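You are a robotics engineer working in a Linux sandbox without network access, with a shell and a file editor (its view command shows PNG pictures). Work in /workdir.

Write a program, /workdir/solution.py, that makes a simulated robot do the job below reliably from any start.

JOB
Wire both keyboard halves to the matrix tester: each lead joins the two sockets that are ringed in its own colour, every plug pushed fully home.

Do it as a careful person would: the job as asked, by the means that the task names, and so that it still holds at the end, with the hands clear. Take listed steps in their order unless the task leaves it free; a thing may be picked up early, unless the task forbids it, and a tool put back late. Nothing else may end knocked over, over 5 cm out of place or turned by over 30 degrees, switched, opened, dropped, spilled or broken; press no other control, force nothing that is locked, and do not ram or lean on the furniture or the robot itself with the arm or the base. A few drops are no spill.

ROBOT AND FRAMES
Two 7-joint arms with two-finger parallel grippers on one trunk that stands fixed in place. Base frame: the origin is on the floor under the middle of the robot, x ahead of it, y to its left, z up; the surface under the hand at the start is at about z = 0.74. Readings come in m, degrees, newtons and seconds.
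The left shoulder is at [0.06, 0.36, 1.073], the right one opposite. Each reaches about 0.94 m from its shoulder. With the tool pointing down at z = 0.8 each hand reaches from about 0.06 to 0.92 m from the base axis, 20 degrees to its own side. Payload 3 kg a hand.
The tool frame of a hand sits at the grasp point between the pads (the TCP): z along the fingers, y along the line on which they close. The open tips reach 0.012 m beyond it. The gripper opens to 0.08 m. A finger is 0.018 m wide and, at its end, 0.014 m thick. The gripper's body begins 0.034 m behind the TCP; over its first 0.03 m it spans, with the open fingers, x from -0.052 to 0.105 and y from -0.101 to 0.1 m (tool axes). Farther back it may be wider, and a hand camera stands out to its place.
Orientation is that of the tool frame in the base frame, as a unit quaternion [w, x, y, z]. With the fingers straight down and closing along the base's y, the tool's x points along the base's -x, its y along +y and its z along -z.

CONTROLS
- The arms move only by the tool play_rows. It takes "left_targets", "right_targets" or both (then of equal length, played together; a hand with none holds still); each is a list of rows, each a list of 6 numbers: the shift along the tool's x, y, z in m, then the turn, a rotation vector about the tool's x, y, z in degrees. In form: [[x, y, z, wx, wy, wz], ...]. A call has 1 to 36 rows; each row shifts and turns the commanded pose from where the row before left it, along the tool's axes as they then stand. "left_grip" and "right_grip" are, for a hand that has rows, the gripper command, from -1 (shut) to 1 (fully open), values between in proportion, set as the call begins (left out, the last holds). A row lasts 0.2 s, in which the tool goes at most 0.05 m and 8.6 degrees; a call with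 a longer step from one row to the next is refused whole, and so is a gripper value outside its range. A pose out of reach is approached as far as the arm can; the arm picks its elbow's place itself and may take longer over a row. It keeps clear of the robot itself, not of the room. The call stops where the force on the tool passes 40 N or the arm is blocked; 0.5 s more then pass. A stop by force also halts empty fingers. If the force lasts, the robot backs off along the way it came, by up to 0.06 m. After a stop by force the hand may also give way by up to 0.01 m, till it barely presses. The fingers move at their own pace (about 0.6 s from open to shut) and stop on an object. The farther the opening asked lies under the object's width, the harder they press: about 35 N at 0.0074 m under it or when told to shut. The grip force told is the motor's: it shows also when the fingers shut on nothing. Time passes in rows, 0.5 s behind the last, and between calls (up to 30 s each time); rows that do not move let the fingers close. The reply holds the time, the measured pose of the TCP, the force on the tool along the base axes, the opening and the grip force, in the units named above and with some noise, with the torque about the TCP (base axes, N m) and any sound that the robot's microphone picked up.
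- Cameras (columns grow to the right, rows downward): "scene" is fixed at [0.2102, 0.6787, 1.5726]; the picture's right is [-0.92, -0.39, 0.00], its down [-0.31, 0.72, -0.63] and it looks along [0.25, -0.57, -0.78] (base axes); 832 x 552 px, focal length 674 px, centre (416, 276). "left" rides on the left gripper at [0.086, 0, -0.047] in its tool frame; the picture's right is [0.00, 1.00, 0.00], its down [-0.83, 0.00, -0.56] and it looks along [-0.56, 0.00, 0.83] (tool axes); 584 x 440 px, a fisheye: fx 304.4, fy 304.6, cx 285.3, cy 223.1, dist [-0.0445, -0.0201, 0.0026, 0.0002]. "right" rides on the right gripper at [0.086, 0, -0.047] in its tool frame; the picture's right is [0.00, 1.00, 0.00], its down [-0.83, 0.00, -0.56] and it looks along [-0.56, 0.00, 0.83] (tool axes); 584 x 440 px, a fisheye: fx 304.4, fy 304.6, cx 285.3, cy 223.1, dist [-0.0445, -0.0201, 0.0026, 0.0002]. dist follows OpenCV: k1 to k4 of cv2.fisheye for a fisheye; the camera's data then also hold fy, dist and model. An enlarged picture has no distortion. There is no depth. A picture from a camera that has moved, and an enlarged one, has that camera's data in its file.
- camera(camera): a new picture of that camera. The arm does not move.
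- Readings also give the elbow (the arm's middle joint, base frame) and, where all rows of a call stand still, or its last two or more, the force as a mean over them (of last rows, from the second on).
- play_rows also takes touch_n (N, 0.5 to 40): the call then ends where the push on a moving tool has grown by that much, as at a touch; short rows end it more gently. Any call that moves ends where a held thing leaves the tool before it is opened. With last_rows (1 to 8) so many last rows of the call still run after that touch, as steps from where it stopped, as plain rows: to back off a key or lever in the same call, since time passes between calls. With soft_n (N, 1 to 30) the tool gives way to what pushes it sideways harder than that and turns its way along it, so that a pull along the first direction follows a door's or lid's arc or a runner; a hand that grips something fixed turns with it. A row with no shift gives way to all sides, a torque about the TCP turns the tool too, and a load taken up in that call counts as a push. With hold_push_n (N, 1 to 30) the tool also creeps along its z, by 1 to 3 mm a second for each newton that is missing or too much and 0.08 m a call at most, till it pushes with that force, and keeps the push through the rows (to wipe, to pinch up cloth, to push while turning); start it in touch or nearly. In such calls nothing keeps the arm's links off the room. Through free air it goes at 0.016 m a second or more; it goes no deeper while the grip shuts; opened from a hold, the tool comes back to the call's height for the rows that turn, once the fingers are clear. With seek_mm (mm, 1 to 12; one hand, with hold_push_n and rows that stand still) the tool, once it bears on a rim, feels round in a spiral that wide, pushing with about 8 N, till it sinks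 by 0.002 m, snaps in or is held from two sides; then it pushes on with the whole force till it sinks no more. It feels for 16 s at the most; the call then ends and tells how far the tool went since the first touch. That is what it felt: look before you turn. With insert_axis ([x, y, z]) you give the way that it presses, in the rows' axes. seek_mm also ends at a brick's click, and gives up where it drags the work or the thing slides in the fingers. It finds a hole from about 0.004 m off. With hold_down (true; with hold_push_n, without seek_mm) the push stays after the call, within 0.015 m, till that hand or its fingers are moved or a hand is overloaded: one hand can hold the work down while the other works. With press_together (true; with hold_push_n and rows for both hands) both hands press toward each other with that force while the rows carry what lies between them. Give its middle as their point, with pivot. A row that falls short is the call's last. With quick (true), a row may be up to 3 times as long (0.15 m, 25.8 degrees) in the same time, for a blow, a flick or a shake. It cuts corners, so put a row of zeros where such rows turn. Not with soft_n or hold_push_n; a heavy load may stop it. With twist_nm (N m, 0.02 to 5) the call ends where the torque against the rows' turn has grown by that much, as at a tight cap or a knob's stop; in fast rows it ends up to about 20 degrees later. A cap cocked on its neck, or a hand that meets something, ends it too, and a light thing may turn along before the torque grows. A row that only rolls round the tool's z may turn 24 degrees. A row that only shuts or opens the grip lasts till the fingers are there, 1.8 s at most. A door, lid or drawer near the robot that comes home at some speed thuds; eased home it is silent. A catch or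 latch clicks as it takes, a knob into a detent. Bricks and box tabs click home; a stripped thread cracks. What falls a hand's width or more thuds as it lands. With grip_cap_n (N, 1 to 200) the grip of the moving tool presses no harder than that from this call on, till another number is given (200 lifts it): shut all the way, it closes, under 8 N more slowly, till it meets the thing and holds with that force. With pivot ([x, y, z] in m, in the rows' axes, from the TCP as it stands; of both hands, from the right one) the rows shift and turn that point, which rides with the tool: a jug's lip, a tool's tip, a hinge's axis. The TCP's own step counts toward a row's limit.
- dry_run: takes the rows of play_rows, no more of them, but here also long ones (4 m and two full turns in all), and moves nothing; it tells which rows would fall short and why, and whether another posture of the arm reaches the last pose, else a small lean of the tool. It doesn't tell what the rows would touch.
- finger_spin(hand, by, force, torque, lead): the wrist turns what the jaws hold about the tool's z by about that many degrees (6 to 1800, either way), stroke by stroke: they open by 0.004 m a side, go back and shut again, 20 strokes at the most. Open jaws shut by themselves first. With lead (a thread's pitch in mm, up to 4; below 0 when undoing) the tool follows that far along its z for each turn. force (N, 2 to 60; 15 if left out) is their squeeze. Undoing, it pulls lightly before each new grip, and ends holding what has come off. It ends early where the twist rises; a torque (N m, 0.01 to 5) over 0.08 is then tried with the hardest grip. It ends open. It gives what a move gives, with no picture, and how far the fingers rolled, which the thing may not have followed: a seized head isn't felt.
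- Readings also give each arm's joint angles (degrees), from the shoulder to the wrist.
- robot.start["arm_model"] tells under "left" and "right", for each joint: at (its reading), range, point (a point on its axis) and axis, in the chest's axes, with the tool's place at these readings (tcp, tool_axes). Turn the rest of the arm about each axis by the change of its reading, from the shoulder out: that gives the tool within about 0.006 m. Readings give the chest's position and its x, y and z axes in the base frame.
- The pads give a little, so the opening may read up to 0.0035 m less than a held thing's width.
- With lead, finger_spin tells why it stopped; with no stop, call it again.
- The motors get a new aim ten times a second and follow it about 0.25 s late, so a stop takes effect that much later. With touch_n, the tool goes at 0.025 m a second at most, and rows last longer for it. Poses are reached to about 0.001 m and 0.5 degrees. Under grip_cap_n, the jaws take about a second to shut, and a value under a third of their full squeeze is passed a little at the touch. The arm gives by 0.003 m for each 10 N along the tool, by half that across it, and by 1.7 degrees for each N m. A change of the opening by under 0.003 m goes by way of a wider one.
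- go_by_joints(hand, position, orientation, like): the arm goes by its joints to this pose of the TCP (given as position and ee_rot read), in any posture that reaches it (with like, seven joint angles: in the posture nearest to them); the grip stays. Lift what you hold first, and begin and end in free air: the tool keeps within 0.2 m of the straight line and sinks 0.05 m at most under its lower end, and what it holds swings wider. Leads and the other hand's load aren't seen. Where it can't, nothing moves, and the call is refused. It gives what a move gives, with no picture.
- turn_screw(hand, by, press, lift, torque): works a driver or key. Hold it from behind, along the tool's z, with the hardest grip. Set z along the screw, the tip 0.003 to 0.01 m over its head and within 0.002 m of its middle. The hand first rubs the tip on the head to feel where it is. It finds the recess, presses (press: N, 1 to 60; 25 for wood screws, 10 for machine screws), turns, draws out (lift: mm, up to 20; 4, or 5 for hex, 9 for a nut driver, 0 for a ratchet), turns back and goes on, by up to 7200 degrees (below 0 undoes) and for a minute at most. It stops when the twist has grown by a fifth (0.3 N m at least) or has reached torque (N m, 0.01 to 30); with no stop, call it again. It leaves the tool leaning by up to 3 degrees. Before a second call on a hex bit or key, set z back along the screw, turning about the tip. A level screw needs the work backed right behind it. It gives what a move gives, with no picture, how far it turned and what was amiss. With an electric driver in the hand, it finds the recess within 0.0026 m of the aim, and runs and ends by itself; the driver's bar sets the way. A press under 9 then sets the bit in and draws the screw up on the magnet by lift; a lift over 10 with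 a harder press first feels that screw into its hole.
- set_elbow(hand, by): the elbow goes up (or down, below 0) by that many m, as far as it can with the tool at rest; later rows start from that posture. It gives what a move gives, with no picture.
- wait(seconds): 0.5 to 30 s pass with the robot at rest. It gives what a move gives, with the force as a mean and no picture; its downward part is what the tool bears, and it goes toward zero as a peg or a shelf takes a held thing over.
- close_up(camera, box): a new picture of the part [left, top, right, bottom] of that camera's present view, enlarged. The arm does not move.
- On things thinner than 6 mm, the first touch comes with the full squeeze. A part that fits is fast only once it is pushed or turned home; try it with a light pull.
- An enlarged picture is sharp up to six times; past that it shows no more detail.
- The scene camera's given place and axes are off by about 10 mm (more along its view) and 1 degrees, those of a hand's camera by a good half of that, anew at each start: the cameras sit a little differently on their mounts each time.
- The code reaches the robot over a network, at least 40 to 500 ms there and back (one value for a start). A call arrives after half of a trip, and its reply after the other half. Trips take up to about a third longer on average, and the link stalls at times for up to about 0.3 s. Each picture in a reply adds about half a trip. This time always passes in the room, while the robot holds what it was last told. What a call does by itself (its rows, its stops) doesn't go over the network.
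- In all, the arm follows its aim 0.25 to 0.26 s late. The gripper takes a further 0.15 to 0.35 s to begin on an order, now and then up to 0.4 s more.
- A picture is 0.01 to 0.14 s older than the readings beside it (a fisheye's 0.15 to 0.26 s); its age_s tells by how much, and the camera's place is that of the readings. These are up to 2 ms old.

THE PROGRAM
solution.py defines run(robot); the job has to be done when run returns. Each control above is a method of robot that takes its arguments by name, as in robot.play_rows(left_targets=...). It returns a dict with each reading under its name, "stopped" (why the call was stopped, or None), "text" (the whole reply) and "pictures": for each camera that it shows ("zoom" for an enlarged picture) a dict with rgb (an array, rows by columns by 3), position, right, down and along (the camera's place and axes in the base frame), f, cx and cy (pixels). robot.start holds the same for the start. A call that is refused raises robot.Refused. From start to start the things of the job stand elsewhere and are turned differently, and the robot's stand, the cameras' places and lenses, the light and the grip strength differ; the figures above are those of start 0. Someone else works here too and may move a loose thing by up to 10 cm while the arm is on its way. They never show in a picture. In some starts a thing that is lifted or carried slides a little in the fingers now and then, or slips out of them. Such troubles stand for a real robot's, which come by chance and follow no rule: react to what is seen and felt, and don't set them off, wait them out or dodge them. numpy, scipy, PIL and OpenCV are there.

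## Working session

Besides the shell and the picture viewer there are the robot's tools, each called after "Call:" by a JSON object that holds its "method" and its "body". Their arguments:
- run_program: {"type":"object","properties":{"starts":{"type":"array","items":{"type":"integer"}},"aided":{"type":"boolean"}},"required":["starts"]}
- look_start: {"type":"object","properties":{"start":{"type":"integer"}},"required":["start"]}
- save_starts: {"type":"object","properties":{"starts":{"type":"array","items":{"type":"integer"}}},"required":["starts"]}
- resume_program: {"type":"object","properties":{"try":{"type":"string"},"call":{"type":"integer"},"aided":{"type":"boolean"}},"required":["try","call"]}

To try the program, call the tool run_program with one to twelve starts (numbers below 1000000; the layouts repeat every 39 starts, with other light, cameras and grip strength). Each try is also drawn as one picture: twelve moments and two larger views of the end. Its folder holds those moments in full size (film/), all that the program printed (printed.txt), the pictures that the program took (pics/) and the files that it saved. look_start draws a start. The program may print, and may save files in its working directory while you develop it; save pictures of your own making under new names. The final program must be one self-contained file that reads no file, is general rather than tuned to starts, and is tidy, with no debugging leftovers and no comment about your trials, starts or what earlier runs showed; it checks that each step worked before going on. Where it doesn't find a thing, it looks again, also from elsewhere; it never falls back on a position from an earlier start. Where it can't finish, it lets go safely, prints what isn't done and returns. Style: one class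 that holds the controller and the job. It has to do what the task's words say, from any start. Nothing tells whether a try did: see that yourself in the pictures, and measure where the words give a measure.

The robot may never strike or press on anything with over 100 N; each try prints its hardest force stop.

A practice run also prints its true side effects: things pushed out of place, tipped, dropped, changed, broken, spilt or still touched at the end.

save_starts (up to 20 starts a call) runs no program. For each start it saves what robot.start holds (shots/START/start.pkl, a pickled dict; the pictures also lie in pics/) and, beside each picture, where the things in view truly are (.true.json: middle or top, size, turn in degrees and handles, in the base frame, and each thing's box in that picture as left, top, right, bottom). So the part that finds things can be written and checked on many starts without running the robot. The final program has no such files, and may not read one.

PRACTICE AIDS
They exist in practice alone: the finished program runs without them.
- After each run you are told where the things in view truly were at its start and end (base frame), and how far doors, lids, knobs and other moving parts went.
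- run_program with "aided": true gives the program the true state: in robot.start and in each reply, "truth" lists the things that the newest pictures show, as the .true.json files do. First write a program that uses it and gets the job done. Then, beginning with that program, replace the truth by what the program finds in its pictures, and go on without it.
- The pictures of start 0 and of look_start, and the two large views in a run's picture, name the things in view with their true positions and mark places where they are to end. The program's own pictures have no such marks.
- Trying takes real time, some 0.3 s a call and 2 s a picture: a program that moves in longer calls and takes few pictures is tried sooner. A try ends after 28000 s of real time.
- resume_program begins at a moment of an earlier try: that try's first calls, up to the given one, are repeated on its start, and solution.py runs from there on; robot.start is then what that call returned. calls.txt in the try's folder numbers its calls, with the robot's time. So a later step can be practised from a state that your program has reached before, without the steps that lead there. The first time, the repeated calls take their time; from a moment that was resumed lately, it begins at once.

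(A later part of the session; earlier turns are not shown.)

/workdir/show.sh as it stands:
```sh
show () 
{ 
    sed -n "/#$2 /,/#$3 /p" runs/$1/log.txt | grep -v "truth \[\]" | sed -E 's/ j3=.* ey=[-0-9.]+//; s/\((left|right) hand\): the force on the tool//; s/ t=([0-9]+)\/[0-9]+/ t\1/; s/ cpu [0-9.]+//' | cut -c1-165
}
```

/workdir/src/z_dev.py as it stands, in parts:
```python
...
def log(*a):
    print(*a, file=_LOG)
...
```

Call:
{"method": "run_program", "body": {"starts": [1,3,4,5,7,9,10,13,14,17,18,19], "aided": true}}

```text
start 1: the program ran to its end; ended at 822 s after 397 calls; force stops 0; side effects: none; picture: runs/012_start1/film.png
truly, at the start (base frame, m): red lead middle [0.627, 0.162, 0.743]; red plug middle [0.636, -0.012, 0.746], turned 3.0 degrees; red plug middle [0.618, 0.337, 0.746], turned 3.0 degrees; orange lead middle [0.506, 0.242, 0.743]; orange plug middle [0.524, 0.068, 0.746], turned 5.0 degrees; orange plug middle [0.482, 0.416, 0.746], turned 9.0 degrees; yellow lead middle [0.704, 0.17, 0.743]; yellow plug middle [0.721, -0.004, 0.746], turned 5.0 degrees; yellow plug middle [0.687, 0.345, 0.746], turned 5.0 degrees; green lead middle [0.546, 0.139, 0.743]; green plug middle [0.538, -0.036, 0.746], turned -3.0 degrees; green plug middle [0.553, 0.314, 0.746], turned -3.0 degrees; blue lead middle [0.728, -0.389, 0.743]; blue plug middle [0.709, -0.215, 0.746], turned 6.0 degrees; blue plug middle [0.747, -0.563, 0.746], turned 6.0 degrees; purple lead middle [0.504, -0.214, 0.743]
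truly, at the end (base frame, m): red lead middle [0.676, 0.161, 0.757]; red plug middle [0.762, 0.23, 0.778], turned -101.0 degrees; red plug middle [0.762, 0.08, 0.778], turned 90.0 degrees; orange lead middle [0.688, 0.153, 0.764]; orange plug middle [0.762, 0.044, 0.778], turned 123.0 degrees; orange plug middle [0.762, 0.266, 0.778], turned -69.0 degrees; yellow lead middle [0.675, 0.088, 0.758]; yellow plug middle [0.762, 0.008, 0.778], turned -83.0 degrees; yellow plug middle [0.762, 0.158, 0.778], turned 85.0 degrees; green lead middle [0.687, 0.082, 0.767]; green plug middle [0.762, 0.194, 0.778], turned 141.0 degrees; green plug middle [0.762, -0.028, 0.778], turned -11.0 degrees; blue lead middle [0.691, -0.184, 0.757]; blue plug middle [0.762, -0.072, 0.778], turned -75.0 degrees; blue plug middle [0.762, -0.294, 0.778], turned -99.0 degrees; purple lead middle [0.675, -0.178, 0.758]
Setback: not all of the rings were seen well
All eight leads are wired.

start 3: the program ran to its end; ended at 941 s after 430 calls; force stops 0; side effects: none; picture: runs/012_start3/film.png
truly, at the start (base frame, m): red lead middle [0.509, 0.299, 0.743]; red plug middle [0.51, 0.124, 0.746], turned -1.0 degrees; red plug middle [0.508, 0.474, 0.746], turned 0.0 degrees; orange lead middle [0.331, 0.349, 0.743]; orange plug middle [0.32, 0.175, 0.746], turned -4.0 degrees; orange plug middle [0.341, 0.524, 0.746], turned -4.0 degrees; yellow lead middle [0.439, 0.275, 0.743]; yellow plug middle [0.443, 0.1, 0.746], turned 1.0 degrees; yellow plug middle [0.436, 0.45, 0.746], turned 1.0 degrees; green lead middle [0.295, 0.206, 0.743]; green plug middle [0.287, 0.031, 0.746], turned -3.0 degrees; green plug middle [0.303, 0.381, 0.746], turned -3.0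 degrees; blue lead middle [0.522, -0.157, 0.743]; blue plug middle [0.503, 0.017, 0.746], turned 6.0 degrees; blue plug middle [0.541, -0.331, 0.746], turned 6.0 degrees; purple lead middle [0.349, -0.255, 0.744]
truly, at the end (base frame, m): red lead middle [0.476, 0.261, 0.756]; red plug middle [0.562, 0.18, 0.778], turned -90.0 degrees; red plug middle [0.562, 0.33, 0.778], turned -85.0 degrees; orange lead middle [0.488, 0.254, 0.764]; orange plug middle [0.562, 0.144, 0.778], turned 113.0 degrees; orange plug middle [0.562, 0.366, 0.778], turned -102.0 degrees; yellow lead middle [0.475, 0.189, 0.76]; yellow plug middle [0.562, 0.108, 0.778], turned 91.0 degrees; yellow plug middle [0.562, 0.258, 0.778], turned -85.0 degrees; green lead middle [0.487, 0.182, 0.767]; green plug middle [0.562, 0.294, 0.778], turned -89.0 degrees; green plug middle [0.562, 0.072, 0.778], turned -103.0 degrees; blue lead middle [0.491, -0.087, 0.758]; blue plug middle [0.562, -0.194, 0.778], turned 84.0 degrees; blue plug middle [0.562, 0.028, 0.778], turned 90.0 degrees; purple lead middle [0.475, -0.092, 0.76]
Setback: the right hand did not get there: stopped in row 34 (right hand): the arm was blocked (forearm on something outside); the commanded pose is now the measured one
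Setback: the right hand did not get there: stopped in row 19 (right hand): the arm was blocked; the commanded pose is now the measured one
Setback: the right hand did not get there: stopped in row 12 (right hand): the arm was blocked (forearm on something outside); the commanded pose is now the measured one
All eight leads are wired.

start 4: the program ran to its end; ended at 741 s after 383 calls; force stops 0; side effects: none; picture: runs/012_start4/film.png
truly, at the start (base frame, m): red lead middle [0.47, 0.212, 0.743]; red plug middle [0.475, 0.037, 0.746], turned 5.0 degrees; red plug middle [0.465, 0.387, 0.746], turned 1.0 degrees; orange lead middle [0.35, 0.233, 0.743]; orange plug middle [0.344, 0.058, 0.746], turned -2.0 degrees; orange plug middle [0.356, 0.408, 0.746], turned -2.0 degrees; yellow lead middle [0.507, 0.201, 0.743]; yellow plug middle [0.512, 0.026, 0.746], turned 1.0 degrees; yellow plug middle [0.502, 0.376, 0.746], turned 1.0 degrees; green lead middle [0.403, 0.209, 0.743]; green plug middle [0.391, 0.035, 0.746], turned -1.0 degrees; green plug middle [0.415, 0.384, 0.746], turned -4.0 degrees; blue lead middle [0.513, -0.181, 0.743]; blue plug middle [0.555, -0.011, 0.746], turned -14.0 degrees; blue plug middle [0.469, -0.351, 0.746], turned -14.0 degrees; purple lead middle [0.358, -0.19, 0.743]
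truly, at the end (base frame, m): red lead middle [0.526, 0.161, 0.757]; red plug middle [0.612, 0.08, 0.778], turned -90.0 degrees; red plug middle [0.612, 0.23, 0.778], turned -80.0 degrees; orange lead middle [0.538, 0.154, 0.765]; orange plug middle [0.612, 0.266, 0.778], turned 93.0 degrees; orange plug middle [0.612, 0.044, 0.778], turned 79.0 degrees; yellow lead middle [0.526, 0.089, 0.758]; yellow plug middle [0.612, 0.158, 0.778], turned -91.0 degrees; yellow plug middle [0.612, 0.008, 0.778], turned 73.0 degrees; green lead middle [0.537, 0.082, 0.766]; green plug middle [0.612, 0.194, 0.778], turned 101.0 degrees; green plug middle [0.612, -0.028, 0.778], turned -35.0 degrees; blue lead middle [0.541, -0.184, 0.756]; blue plug middle [0.612, -0.294, 0.778], turned -61.0 degrees; blue plug middle [0.612, -0.072, 0.778], turned 98.0 degrees; purple lead middle [0.525, -0.176, 0.758]
All eight leads are wired.

start 5: the program ran to its end; ended at 968 s after 439 calls; force stops 0; side effects: none; picture: runs/012_start5/film.png
truly, at the start (base frame, m): red lead middle [0.522, 0.278, 0.743]; red plug middle [0.465, 0.114, 0.746], turned -11.0 degrees; red plug middle [0.581, 0.441, 0.746], turned -10.0 degrees; orange lead middle [0.346, 0.221, 0.743]; orange plug middle [0.33, 0.047, 0.746], turned -6.0 degrees; orange plug middle [0.362, 0.395, 0.746], turned -6.0 degrees; yellow lead middle [0.538, 0.244, 0.744]; yellow plug middle [0.558, 0.072, 0.746], turned 2.0 degrees; yellow plug middle [0.507, 0.416, 0.746], turned 2.0 degrees; green lead middle [0.415, 0.243, 0.743]; green plug middle [0.404, 0.069, 0.746], turned -4.0 degrees; green plug middle [0.426, 0.418, 0.746], turned -4.0 degrees; blue lead middle [0.524, -0.194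, 0.744]; blue plug middle [0.482, -0.024, 0.746], turned 7.0 degrees; blue plug middle [0.562, -0.364, 0.746], turned 3.0 degrees; purple lead middle [0.488, -0.302, 0.743]
truly, at the end (base frame, m): red lead middle [0.525, 0.261, 0.758]; red plug middle [0.612, 0.33, 0.778], turned 116.0 degrees; red plug middle [0.612, 0.18, 0.778], turned 90.0 degrees; orange lead middle [0.537, 0.253, 0.766]; orange plug middle [0.612, 0.366, 0.778], turned -124.0 degrees; orange plug middle [0.612, 0.144, 0.778], turned -11.0 degrees; yellow lead middle [0.526, 0.187, 0.757]; yellow plug middle [0.612, 0.258, 0.778], turned 98.0 degrees; yellow plug middle [0.612, 0.108, 0.778], turned -36.0 degrees; green lead middle [0.536, 0.182, 0.767]; green plug middle [0.612, 0.072, 0.778], turned -128.0 degrees; green plug middle [0.612, 0.294, 0.778], turned -85.0 degrees; blue lead middle [0.541, -0.085, 0.758]; blue plug middle [0.612, -0.194, 0.778], turned 70.0 degrees; blue plug middle [0.612, 0.028, 0.778], turned 124.0 degrees; purple lead middle [0.525, -0.08, 0.758]
Setback: the right hand did not get there: stopped in row 29 (right hand): the arm was blocked (forearm on something outside); the commanded pose is now the measured one
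Setback: the right hand did not get there: stopped in row 22 (right hand): the arm was blocked (forearm on something outside); the commanded pose is now the measured one
Setback: the right hand did not get there: stopped in row 20 (right hand): the arm was blocked (forearm on something outside); the commanded pose is now the measured one
Setback: the right hand did not get there: stopped in row 22 (right hand): the arm was blocked (forearm on something outside); the commanded pose is now the measured one
All eight leads are wired.

start 7: the program ran to its end; ended at 841 s after 373 calls; force stops 0; side effects: none; picture: runs/012_start7/film.png
truly, at the start (base frame, m): red lead middle [0.577, 0.232, 0.743]; red plug middle [0.582, 0.057, 0.746], turned 1.0 degrees; red plug middle [0.573, 0.407, 0.746], turned 1.0 degrees; orange lead middle [0.471, 0.27, 0.743]; orange plug middle [0.494, 0.102, 0.746], turned 22.0 degrees; orange plug middle [0.469, 0.442, 0.746], turned 7.0 degrees; yellow lead middle [0.676, 0.249, 0.743]; yellow plug middle [0.635, 0.078, 0.746], turned -13.0 degrees; yellow plug middle [0.716, 0.419, 0.746], turned -14.0 degrees; green lead middle [0.498, 0.195, 0.743]; green plug middle [0.516, 0.022, 0.746], turned 4.0 degrees; green plug middle [0.445, 0.358, 0.746], turned -61.0 degrees; blue lead middle [0.558, -0.168, 0.743]; blue plug middle [0.551, 0.006, 0.746], turned 2.0 degrees; blue plug middle [0.565, -0.343, 0.746], turned 2.0 degrees; purple lead middle [0.5, -0.314, 0.743]
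truly, at the end (base frame, m): red lead middle [0.625, 0.208, 0.758]; red plug middle [0.712, 0.13, 0.778], turned -97.0 degrees; red plug middle [0.712, 0.28, 0.778], turned -99.0 degrees; orange lead middle [0.638, 0.202, 0.764]; orange plug middle [0.712, 0.316, 0.778], turned 82.0 degrees; orange plug middle [0.712, 0.094, 0.778], turned -79.0 degrees; yellow lead middle [0.625, 0.137, 0.758]; yellow plug middle [0.712, 0.058, 0.778], turned -90.0 degrees; yellow plug middle [0.712, 0.208, 0.778], turned 41.0 degrees; green lead middle [0.638, 0.132, 0.766]; green plug middle [0.712, 0.244, 0.778], turned -7.0 degrees; green plug middle [0.712, 0.022, 0.778], turned -135.0 degrees; blue lead middle [0.641, -0.134, 0.757]; blue plug middle [0.712, -0.244, 0.778], turned -62.0 degrees; blue plug middle [0.712, -0.022, 0.778], turned 69.0 degrees; purple lead middle [0.625, -0.128, 0.759]
All eight leads are wired.

start 9: the program ran to its end; ended at 750 s after 372 calls; force stops 0; side effects: none; picture: runs/012_start9/film.png
truly, at the start (base frame, m): red lead middle [0.563, 0.204, 0.743]; red plug middle [0.554, 0.029, 0.746], turned -3.0 degrees; red plug middle [0.571, 0.379, 0.746], turned -3.0 degrees; orange lead middle [0.444, 0.198, 0.743]; orange plug middle [0.457, 0.024, 0.746], turned 4.0 degrees; orange plug middle [0.43, 0.373, 0.746], turned 4.0 degrees; yellow lead middle [0.635, 0.126, 0.743]; yellow plug middle [0.618, -0.048, 0.746], turned -7.0 degrees; yellow plug middle [0.639, 0.301, 0.746], turned 1.0 degrees; green lead middle [0.506, 0.263, 0.743]; green plug middle [0.505, 0.088, 0.746], turned 3.0 degrees; green plug middle [0.508, 0.438, 0.746], turned -1.0 degrees; blue lead middle [0.628, -0.276, 0.743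]; blue plug middle [0.585, -0.107, 0.746], turned 14.0 degrees; blue plug middle [0.671, -0.446, 0.746], turned 14.0 degrees; purple lead middle [0.483, -0.295, 0.744]
truly, at the end (base frame, m): red lead middle [0.626, 0.211, 0.757]; red plug middle [0.712, 0.28, 0.778], turned -93.0 degrees; red plug middle [0.712, 0.13, 0.778], turned 90.0 degrees; orange lead middle [0.638, 0.203, 0.766]; orange plug middle [0.712, 0.316, 0.778], turned -131.0 degrees; orange plug middle [0.712, 0.094, 0.778], turned -35.0 degrees; yellow lead middle [0.626, 0.139, 0.758]; yellow plug middle [0.712, 0.058, 0.778], turned 103.0 degrees; yellow plug middle [0.712, 0.208, 0.778], turned 87.0 degrees; green lead middle [0.637, 0.133, 0.766]; green plug middle [0.712, 0.244, 0.778], turned 95.0 degrees; green plug middle [0.712, 0.022, 0.778], turned 90.0 degrees; blue lead middle [0.641, -0.134, 0.758]; blue plug middle [0.712, -0.022, 0.778], turned -62.0 degrees; blue plug middle [0.712, -0.244, 0.778], turned -61.0 degrees; purple lead middle [0.625, -0.127, 0.758]
All eight leads are wired.

start 10: the program ran to its end; ended at 796 s after 386 calls; force stops 0; side effects: none; picture: runs/012_start10/film.png
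truly, at the start (base frame, m): red lead middle [0.384, 0.167, 0.744]; red plug middle [0.406, -0.004, 0.746], turned 24.0 degrees; red plug middle [0.4, 0.34, 0.746], turned -9.0 degrees; orange lead middle [0.383, 0.23, 0.742]; orange plug middle [0.448, 0.069, 0.746], turned 16.0 degrees; orange plug middle [0.32, 0.394, 0.746], turned 22.0 degrees; yellow lead middle [0.504, 0.219, 0.743]; yellow plug middle [0.524, 0.045, 0.746], turned 6.0 degrees; yellow plug middle [0.484, 0.393, 0.746], turned 6.0 degrees; green lead middle [0.347, 0.146, 0.743]; green plug middle [0.356, -0.029, 0.746], turned 3.0 degrees; green plug middle [0.338, 0.32, 0.746], turned 5.0 degrees; blue lead middle [0.438, -0.35, 0.743]; blue plug middle [0.415, -0.176, 0.746], turned 7.0 degrees; blue plug middle [0.461, -0.523, 0.746], turned 7.0 degrees; purple lead middle [0.298, -0.329, 0.743]
truly, at the end (base frame, m): red lead middle [0.476, 0.162, 0.757]; red plug middle [0.562, 0.23, 0.778], turned -94.0 degrees; red plug middle [0.562, 0.08, 0.778], turned 90.0 degrees; orange lead middle [0.488, 0.154, 0.766]; orange plug middle [0.562, 0.044, 0.778], turned 179.0 degrees; orange plug middle [0.562, 0.266, 0.778], turned -80.0 degrees; yellow lead middle [0.475, 0.088, 0.758]; yellow plug middle [0.562, 0.008, 0.778], turned -90.0 degrees; yellow plug middle [0.562, 0.158, 0.778], turned 79.0 degrees; green lead middle [0.487, 0.082, 0.767]; green plug middle [0.562, 0.194, 0.778], turned 113.0 degrees; green plug middle [0.562, -0.028, 0.778], turned 86.0 degrees; blue lead middle [0.489, -0.185, 0.762]; blue plug middle [0.562, -0.294, 0.778], turned 70.0 degrees; blue plug middle [0.562, -0.072, 0.778], turned 108.0 degrees; purple lead middle [0.475, -0.179, 0.759]
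Setback: the right hand did not get there: None
Setback: the right hand did not get there: None
All eight leads are wired.

start 13: the program ran to its end; ended at 775 s after 397 calls; force stops 0; side effects: none; picture: runs/012_start13/film.png
truly, at the start (base frame, m): red lead middle [0.605, 0.148, 0.743]; red plug middle [0.613, -0.027, 0.746], turned 2.0 degrees; red plug middle [0.598, 0.322, 0.746], turned 2.0 degrees; orange lead middle [0.475, 0.142, 0.743]; orange plug middle [0.471, -0.032, 0.746], turned -2.0 degrees; orange plug middle [0.479, 0.317, 0.746], turned -2.0 degrees; yellow lead middle [0.719, 0.165, 0.743]; yellow plug middle [0.694, -0.008, 0.746], turned -9.0 degrees; yellow plug middle [0.744, 0.338, 0.746], turned -9.0 degrees; green lead middle [0.651, 0.141, 0.743]; green plug middle [0.661, -0.034, 0.746], turned 3.0 degrees; green plug middle [0.64, 0.315, 0.746], turned 3.0 degrees; blue lead middle [0.718, -0.28, 0.743]; blue plug middle [0.7, -0.106, 0.746], turned 5.0 degrees; blue plug middle [0.735, -0.455, 0.746], turned 5.0 degrees; purple lead middle [0.516, -0.306, 0.743]
truly, at the end (base frame, m): red lead middle [0.675, 0.16, 0.759]; red plug middle [0.762, 0.23, 0.778], turned 73.0 degrees; red plug middle [0.762, 0.08, 0.778], turned 117.0 degrees; orange lead middle [0.687, 0.153, 0.766]; orange plug middle [0.762, 0.266, 0.778], turned -68.0 degrees; orange plug middle [0.762, 0.044, 0.778], turned -49.0 degrees; yellow lead middle [0.676, 0.088, 0.757]; yellow plug middle [0.762, 0.158, 0.778], turned -92.0 degrees; yellow plug middle [0.762, 0.008, 0.778], turned 87.0 degrees; green lead middle [0.689, 0.079, 0.764]; green plug middle [0.762, 0.194, 0.778], turned 90.0 degrees; green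 plug middle [0.762, -0.028, 0.778], turned 149.0 degrees; blue lead middle [0.69, -0.185, 0.757]; blue plug middle [0.762, -0.072, 0.778], turned -90.0 degrees; blue plug middle [0.762, -0.294, 0.778], turned -95.0 degrees; purple lead middle [0.675, -0.179, 0.759]
Setback: not all of the rings were seen well
All eight leads are wired.

start 14: the program ran to its end; ended at 737 s after 380 calls; force stops 1, the hardest at 40 N; side effects: none; picture: runs/012_start14/film.png
truly, at the start (base frame, m): red lead middle [0.661, 0.184, 0.744]; red plug middle [0.701, 0.014, 0.746], turned 5.0 degrees; red plug middle [0.624, 0.355, 0.746], turned 12.0 degrees; orange lead middle [0.532, 0.255, 0.743]; orange plug middle [0.535, 0.08, 0.746], turned 1.0 degrees; orange plug middle [0.529, 0.43, 0.746], turned 1.0 degrees; yellow lead middle [0.708, 0.042, 0.743]; yellow plug middle [0.738, -0.13, 0.746], turned 11.0 degrees; yellow plug middle [0.673, 0.214, 0.746], turned -73.0 degrees; green lead middle [0.676, 0.143, 0.743]; green plug middle [0.622, -0.022, 0.746], turned -19.0 degrees; green plug middle [0.733, 0.308, 0.746], turned -20.0 degrees; blue lead middle [0.608, -0.285, 0.743]; blue plug middle [0.605, -0.11, 0.746], turned 2.0 degrees; blue plug middle [0.612, -0.46, 0.746], turned -82.0 degrees; purple lead middle [0.517, -0.252, 0.743]
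truly, at the end (base frame, m): red lead middle [0.676, 0.159, 0.758]; red plug middle [0.762, 0.08, 0.778], turned 90.0 degrees; red plug middle [0.762, 0.23, 0.778], turned 174.0 degrees; orange lead middle [0.687, 0.154, 0.766]; orange plug middle [0.762, 0.266, 0.778], turned 104.0 degrees; orange plug middle [0.762, 0.044, 0.778], turned -56.0 degrees; yellow lead middle [0.676, 0.089, 0.757]; yellow plug middle [0.762, 0.158, 0.778], turned -158.0 degrees; yellow plug middle [0.762, 0.008, 0.778], turned 78.0 degrees; green lead middle [0.69, 0.079, 0.759]; green plug middle [0.762, -0.028, 0.778], turned -97.0 degrees; green plug middle [0.762, 0.194, 0.778], turned -90.0 degrees; blue lead middle [0.69, -0.186, 0.757]; blue plug middle [0.762, -0.294, 0.778], turned -38.0 degrees; blue plug middle [0.762, -0.072, 0.778], turned 90.0 degrees; purple lead middle [0.675, -0.179, 0.759]
All eight leads are wired.

start 17: the program ran to its end; ended at 801 s after 357 calls; force stops 0; side effects: none; picture: runs/012_start17/film.png
truly, at the start (base frame, m): red lead middle [0.677, 0.244, 0.743]; red plug middle [0.696, 0.07, 0.746], turned 4.0 degrees; red plug middle [0.657, 0.418, 0.746], turned 6.0 degrees; orange lead middle [0.446, 0.256, 0.743]; orange plug middle [0.458, 0.081, 0.746], turned 5.0 degrees; orange plug middle [0.433, 0.43, 0.746], turned 4.0 degrees; yellow lead middle [0.635, 0.168, 0.743]; yellow plug middle [0.667, -0.005, 0.746], turned 10.0 degrees; yellow plug middle [0.603, 0.34, 0.746], turned 10.0 degrees; green lead middle [0.499, 0.242, 0.743]; green plug middle [0.506, 0.067, 0.746], turned -1.0 degrees; green plug middle [0.492, 0.417, 0.746], turned 2.0 degrees; blue lead middle [0.575, -0.234, 0.743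]; blue plug middle [0.572, -0.059, 0.746], turned 1.0 degrees; blue plug middle [0.579, -0.409, 0.746], turned 1.0 degrees; purple lead middle [0.528, -0.32, 0.743]
truly, at the end (base frame, m): red lead middle [0.626, 0.211, 0.757]; red plug middle [0.712, 0.13, 0.778], turned -90.0 degrees; red plug middle [0.712, 0.28, 0.778], turned 98.0 degrees; orange lead middle [0.638, 0.204, 0.765]; orange plug middle [0.712, 0.094, 0.778], turned -166.0 degrees; orange plug middle [0.712, 0.316, 0.778], turned -84.0 degrees; yellow lead middle [0.626, 0.137, 0.758]; yellow plug middle [0.712, 0.058, 0.778], turned -94.0 degrees; yellow plug middle [0.712, 0.208, 0.778], turned -75.0 degrees; green lead middle [0.637, 0.132, 0.766]; green plug middle [0.712, 0.022, 0.778], turned 93.0 degrees; green plug middle [0.712, 0.244, 0.778], turned -90.0 degrees; blue lead middle [0.639, -0.135, 0.761]; blue plug middle [0.712, -0.022, 0.778], turned -1.0 degrees; blue plug middle [0.712, -0.244, 0.778], turned 177.0 degrees; purple lead middle [0.625, -0.129, 0.759]
All eight leads are wired.

start 18: the program ran to its end; ended at 740 s after 386 calls; force stops 0; side effects: none; picture: runs/012_start18/film.png
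truly, at the start (base frame, m): red lead middle [0.573, 0.235, 0.743]; red plug middle [0.586, 0.061, 0.746], turned 4.0 degrees; red plug middle [0.561, 0.41, 0.746], turned 4.0 degrees; orange lead middle [0.512, 0.343, 0.743]; orange plug middle [0.549, 0.172, 0.746], turned 12.0 degrees; orange plug middle [0.474, 0.514, 0.746], turned 12.0 degrees; yellow lead middle [0.675, 0.25, 0.743]; yellow plug middle [0.68, 0.075, 0.746], turned 0.0 degrees; yellow plug middle [0.67, 0.425, 0.746], turned 1.0 degrees; green lead middle [0.471, 0.214, 0.743]; green plug middle [0.447, 0.041, 0.746], turned -8.0 degrees; green plug middle [0.496, 0.387, 0.746], turned -8.0 degrees; blue lead middle [0.623, -0.323, 0.743]; blue plug middle [0.583, -0.153, 0.746], turned 13.0 degrees; blue plug middle [0.662, -0.493, 0.746], turned 13.0 degrees; purple lead middle [0.464, -0.207, 0.743]
truly, at the end (base frame, m): red lead middle [0.626, 0.211, 0.757]; red plug middle [0.712, 0.28, 0.778], turned 89.0 degrees; red plug middle [0.712, 0.13, 0.778], turned 90.0 degrees; orange lead middle [0.638, 0.204, 0.764]; orange plug middle [0.712, 0.316, 0.778], turned 156.0 degrees; orange plug middle [0.712, 0.094, 0.778], turned 73.0 degrees; yellow lead middle [0.625, 0.137, 0.758]; yellow plug middle [0.712, 0.058, 0.778], turned -90.0 degrees; yellow plug middle [0.712, 0.208, 0.778], turned -121.0 degrees; green lead middle [0.637, 0.132, 0.768]; green plug middle [0.712, 0.244, 0.778], turned 130.0 degrees; green plug middle [0.712, 0.022, 0.778], turned 28.0 degrees; blue lead middle [0.64, -0.136, 0.758]; blue plug middle [0.712, -0.244, 0.778], turned -178.0 degrees; blue plug middle [0.712, -0.022, 0.778], turned 90.0 degrees; purple lead middle [0.625, -0.128, 0.759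]
All eight leads are wired.

start 19: the program ran to its end; ended at 787 s after 394 calls; force stops 0; side effects: none; picture: runs/012_start19/film.png
truly, at the start (base frame, m): red lead middle [0.579, 0.263, 0.743]; red plug middle [0.572, 0.093, 0.746], turned -14.0 degrees; red plug middle [0.58, 0.434, 0.746], turned -13.0 degrees; orange lead middle [0.456, 0.198, 0.743]; orange plug middle [0.451, 0.023, 0.746], turned -2.0 degrees; orange plug middle [0.462, 0.373, 0.746], turned -2.0 degrees; yellow lead middle [0.677, 0.27, 0.743]; yellow plug middle [0.691, 0.096, 0.746], turned 4.0 degrees; yellow plug middle [0.663, 0.445, 0.746], turned 4.0 degrees; green lead middle [0.574, 0.271, 0.744]; green plug middle [0.53, 0.102, 0.746], turned -14.0 degrees; green plug middle [0.617, 0.44, 0.746], turned -15.0 degrees; blue lead middle [0.641, -0.334, 0.743]; blue plug middle [0.683, -0.164, 0.746], turned -14.0 degrees; blue plug middle [0.598, -0.504, 0.746], turned -14.0 degrees; purple lead middle [0.493, -0.123, 0.743]
truly, at the end (base frame, m): red lead middle [0.631, 0.198, 0.762]; red plug middle [0.712, 0.28, 0.778], turned -91.0 degrees; red plug middle [0.712, 0.13, 0.778], turned 53.0 degrees; orange lead middle [0.637, 0.205, 0.764]; orange plug middle [0.712, 0.094, 0.778], turned -103.0 degrees; orange plug middle [0.712, 0.316, 0.778], turned 56.0 degrees; yellow lead middle [0.625, 0.139, 0.756]; yellow plug middle [0.712, 0.208, 0.778], turned -171.0 degrees; yellow plug middle [0.711, 0.058, 0.778], turned 3.0 degrees; green lead middle [0.638, 0.13, 0.763]; green plug middle [0.712, 0.022, 0.778], turned 92.0 degrees; green plug middle [0.712, 0.244, 0.778], turned 74.0 degrees; blue lead middle [0.641, -0.134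, 0.757]; blue plug middle [0.712, -0.244, 0.778], turned 5.0 degrees; blue plug middle [0.712, -0.022, 0.778], turned 106.0 degrees; purple lead middle [0.625, -0.127, 0.758]
All eight leads are wired.
```

```bash
cd /workdir && python3 summ.py 012 | cut -c1-420; . ./show.sh; for r in 3 5 10; do echo == $r; grep -B3 -m2 '^!!' runs/012_start$r/log.txt | sed -E 's/ t=([0-9]+)\/[0-9]+/ t\1/' | cut -c1-220; done
```

```text
012_start1 t=822 z0=0.7403 tries 1111111111111111 held>=0.75 gap -0.4..0.8/16 [#15 calibrate_hand not all of the rings were seen well]
012_start3 t=941 z0=0.7402 tries 1111111111111111 held>=0.86 gap -0.6..0.4/16 STOP:carry#85 [#85 carry the right hand did not get there: stopped in row 34 (right ha] STOP:let_go#86 STOP:carry#323 [#323 carry the right hand did not get there: stopped in row 19 (right ha] STOP:carry#339 [#339 carry the right hand did not get there: stopped in row 12 (right ha]
012_start4 t=741 z0=0.7399 tries 1111111111111111 held>=0.73 gap -0.8..0.2/16
012_start5 t=968 z0=0.7397 tries 1111111111111111 held>=0.86 gap -0.6..0.2/16 STOP:carry#296 [#296 carry the right hand did not get there: stopped in row 29 (right ha] STOP:carry#356 [#356 carry the right hand did not get there: stopped in row 22 (right ha] STOP:carry#371 [#371 carry the right hand did not get there: stopped in row 20 (right ha] STOP:carry#386 [#386 carry the right hand did not get there: stopped in 
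012_start7 t=841 z0=0.7396 tries 1111111111111111 held>=0.76 gap -0.4..0.4/16
012_start9 t=750 z0=0.7399 tries 1111111111111111 held>=0.80 gap -0.4..0.8/16
012_start10 t=796 z0=0.7399 tries 1111111111111111 held>=0.60 gap -0.2..1.0/16 [#211 carry the right hand did not get there: None] thud#214 [#216 park the right hand did not get there: None]
012_start13 t=775 z0=0.7401 tries 1111111111111111 held>=0.82 gap -1.4..0.8/16 [#15 calibrate_hand not all of the rings were seen well]
012_start14 t=736 z0=0.7400 tries 1111111111111111 held>=0.79 gap -0.4..0.8/16 F40:pick#233
012_start17 t=800 z0=0.7397 tries 1111111111111111 held>=0.81 gap -0.6..0.2/16
012_start18 t=740 z0=0.7399 tries 1111111111111111 held>=0.82 gap -0.4..1.0/16
012_start19 t=787 z0=0.7402 tries 1111111111111111 held>=0.45 gap -0.6..0.8/16
== 3
> carry {hand=right u=-0.093 colour=pink} {cost=0 point=(0.4274 -0.3653 0.7461) tail=(0.4272 -0.3143 0.7461) yaw=73.8}
  #84 t179 r 2 rows (0.4658 -0.2644 0.7667 -80.0 0.1 2.9) err [1.2 0.9 0.2] F [0.3, 0.7, -0.4] w 0.0106 j3=2 ey=-0.33  
  #85 t186 r 36 rows (0.4460 -0.2835 1.1393 40.3 0.5 0.1) err [-3.7  5.  -0.9] F [0.2, 0.6, -0.2] w 0.0106 j3=-18 ey=-0.43 STOP row 34 (right hand): the arm was blocked (forearm on something outside); the commanded po 
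!! carry the right hand did not get there: stopped in row 34 (right hand): the arm was blocked (forearm on something outside); the commanded pose is now the measured one
--
> carry {hand=right u=-0.057 colour=purple} {cost=0 point=(0.4053 -0.3220 0.7461) tail=(0.4086 -0.2722 0.7461) yaw=69.8}
  #322 t698 r 2 rows (0.3023 -0.0930 0.7652 105.8 0.1 -0.1) err [ 1.   0.4 -0.3] F [-0.3, 0.4, -0.1] w 0.0108 j3=-2 ey=-0.22  
  #323 t703 r 27 rows (0.3781 -0.1258 1.1379 98.5 0.2 0.1) err [-54.9 121.1  -2.3] F [-0.6, -0.4, 0.4] w 0.0108 j3=-16 ey=-0.45 STOP row 19 (right hand): the arm was blocked; the commanded pose is now the measured one 
!! carry the right hand did not get there: stopped in row 19 (right hand): the arm was blocked; the commanded pose is now the measured one
== 5
> carry {hand=right u=-0.093 colour=pink} {cost=0 point=(0.4549 -0.3583 0.7456) tail=(0.4581 -0.3085 0.7456) yaw=69.94}
  #295 t642 r 2 rows (0.5040 -0.3800 0.7643 -95.6 -0.1 0.4) err [-1.2  0.9  0.5] F [-0.2, 0.6, 0.2] w 0.0112 j3=-9 ey=-0.34  
  #296 t650 r 36 rows (0.4810 -0.3356 1.1411 -17.8 -0.5 -0.1) err [ -1.4 -52.4   1.4] F [-0.5, -0.6, 1.0] w 0.0112 j3=-22 ey=-0.42 STOP row 29 (right hand): the arm was blocked (forearm on something outside); the command
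!! carry the right hand did not get there: stopped in row 29 (right hand): the arm was blocked (forearm on something outside); the commanded pose is now the measured one
--
> carry {hand=right u=-0.093 colour=pink} {cost=0 point=(0.4123 -0.3393 0.7456) tail=(0.4222 -0.2925 0.7456) yaw=61.94}
  #355 t774 r 2 rows (0.4099 -0.2284 0.7641 -40.0 -0.1 0.1) err [-0.3  0.3 -0.9] F [0.0, 0.0, -0.4] w 0.0109 j3=-1 ey=-0.29  
  #356 t779 r 33 rows (0.4247 -0.2427 1.1384 -8.9 -0.0 0.3) err [-25.2  26.   -1.3] F [0.7, 0.8, 0.1] w 0.0109 j3=-11 ey=-0.43 STOP row 22 (right hand): the arm was blocked (forearm on something outside); the commanded p
!! carry the right hand did not get there: stopped in row 22 (right hand): the arm was blocked (forearm on something outside); the commanded pose is now the measured one
== 10
  #209 t434 r 2 rows (0.3243 0.3861 0.7661 110.0 10.2 0.0) err [-2.7 -0.3  0.1] F [0.6, -0.5, 0.6] w 0.0109 j3=22 ey=-0.08  
  #210 t435 r 36 rows (0.3260 0.3863 0.8496 -250.0 10.1 0.0) err [-115.8  100.6 -290.3] F [0.3, -0.3, -0.5] w 0.0109 j3=24 ey=-0.09  
  #211 t436 r 7 rows (0.3230 0.3940 0.8493 99.1 10.2 0.2) err [-118.8  108.3 -290.6] F [1.2, 1.0, -0.2] w 0.0109 j3=22 ey=-0.08  
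!! carry the right hand did not get there: None
--
> survey left 0.2 0.17
> park
  #216 t448 r 21 rows (0.3714 -0.3756 1.0951 -0.2 0.0 0.0) err [-28.6   4.4  15.1] F [-0.2, 0.5, 0.4] w 0.0187 j3=-11 ey=-0.40  
!! park the right hand did not get there: None
```

```bash
cd /workdir && python3 - <<'E'
import re,glob,pickle,numpy as np
from types import SimpleNamespace as Record
for run in sorted(glob.glob('runs/01[12]_start*')):
    S=pickle.load(open(run+'/state.pkl','rb')); cy=S['bench'].origin[1]; ok=[];bad=[]
    for l in open(run+'/log.txt'):
        m=re.search(r' r \d+ rows \((.*?)\).*j3=(\S+) ey=(\S+)',l)
        if m: (bad if 'blocked' in l else ok).append((float(m[3]),int(m[2])))
    print(run[5:],'x %.2f cy %.2f'%(S['bench'].origin[0],cy),'ok',sorted(ok)[:3],'bad',bad)
E
ls runs/012_start5/film | head -20; grep -n "blocked" runs/012_start5/calls.txt | head -3 | cut -c1-300
```

```text
011_start0 x 0.67 cy -0.05 ok [(-0.43, -28), (-0.42, -29), (-0.42, -18)] bad []
011_start11 x 0.77 cy -0.05 ok [(-0.44, 19), (-0.44, 19), (-0.44, 20)] bad []
011_start12 x 0.67 cy -0.05 ok [(-0.45, 27), (-0.45, 27), (-0.45, 27)] bad []
011_start15 x 0.52 cy -0.00 ok [(-0.43, -20), (-0.42, -17), (-0.4, -10)] bad []
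011_start16 x 0.77 cy -0.05 ok [(-0.41, -6), (-0.41, -6), (-0.41, -6)] bad []
011_start2 x 0.67 cy 0.05 ok [(-0.41, -15), (-0.4, -21), (-0.4, -21)] bad []
011_start6 x 0.67 cy 0.00 ok [(-0.43, -30), (-0.42, -26), (-0.41, -24)] bad []
011_start8 x 0.77 cy -0.05 ok [(-0.38, -23), (-0.38, -23), (-0.36, -17)] bad []
012_start1 x 0.77 cy -0.05 ok [(-0.41, -14), (-0.41, -14), (-0.41, -13)] bad []
012_start10 x 0.57 cy -0.05 ok [(-0.52, -38), (-0.41, -72), (-0.41, -11)] bad []
012_start13 x 0.77 cy -0.05 ok [(-0.39, -9), (-0.39, -8), (-0.39, -8)] bad []
012_start14 x 0.77 cy -0.05 ok [(-0.38, -5), (-0.38, 15), (-0.38, 16)] bad []
012_start17 x 0.72 cy -0.00 ok [(-0.39, -9), (-0.38, -7), (-0.38, -6)] bad []
012_start18 x 0.72 cy -0.00 ok [(-0.4, -21), (-0.4, -21), (-0.39, -28)] bad []
012_start19 x 0.72 cy 0.00 ok [(-0.42, -31), (-0.42, -31), (-0.4, -21)] bad []
012_start3 x 0.57 cy 0.05 ok [(-0.42, -16), (-0.41, -14), (-0.4, -12)] bad [(-0.43, -18), (-0.43, -17), (-0.45, -16), (-0.43, -18)]
012_start4 x 0.62 cy -0.05 ok [(-0.46, -32), (-0.46, -31), (-0.46, -31)] bad []
012_start5 x 0.62 cy 0.05 ok [(-0.42, -12), (-0.37, -5), (-0.37, -5)] bad [(-0.42, -22), (-0.43, -11), (-0.43, -10), (-0.44, -16)]
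012_start7 x 0.72 cy -0.00 ok [(-0.41, -13), (-0.38, -6), (-0.37, -19)] bad []
012_start9 x 0.72 cy -0.00 ok [(-0.41, -22), (-0.41, -22), (-0.38, -7)] bad []
00_0s.png
01_34s.png
02_78s.png
03_106s.png
04_162s.png
05_212s.png
06_296s.png
07_373s.png
08_523s.png
09_659s.png
10_872s.png
11_968s.png
```

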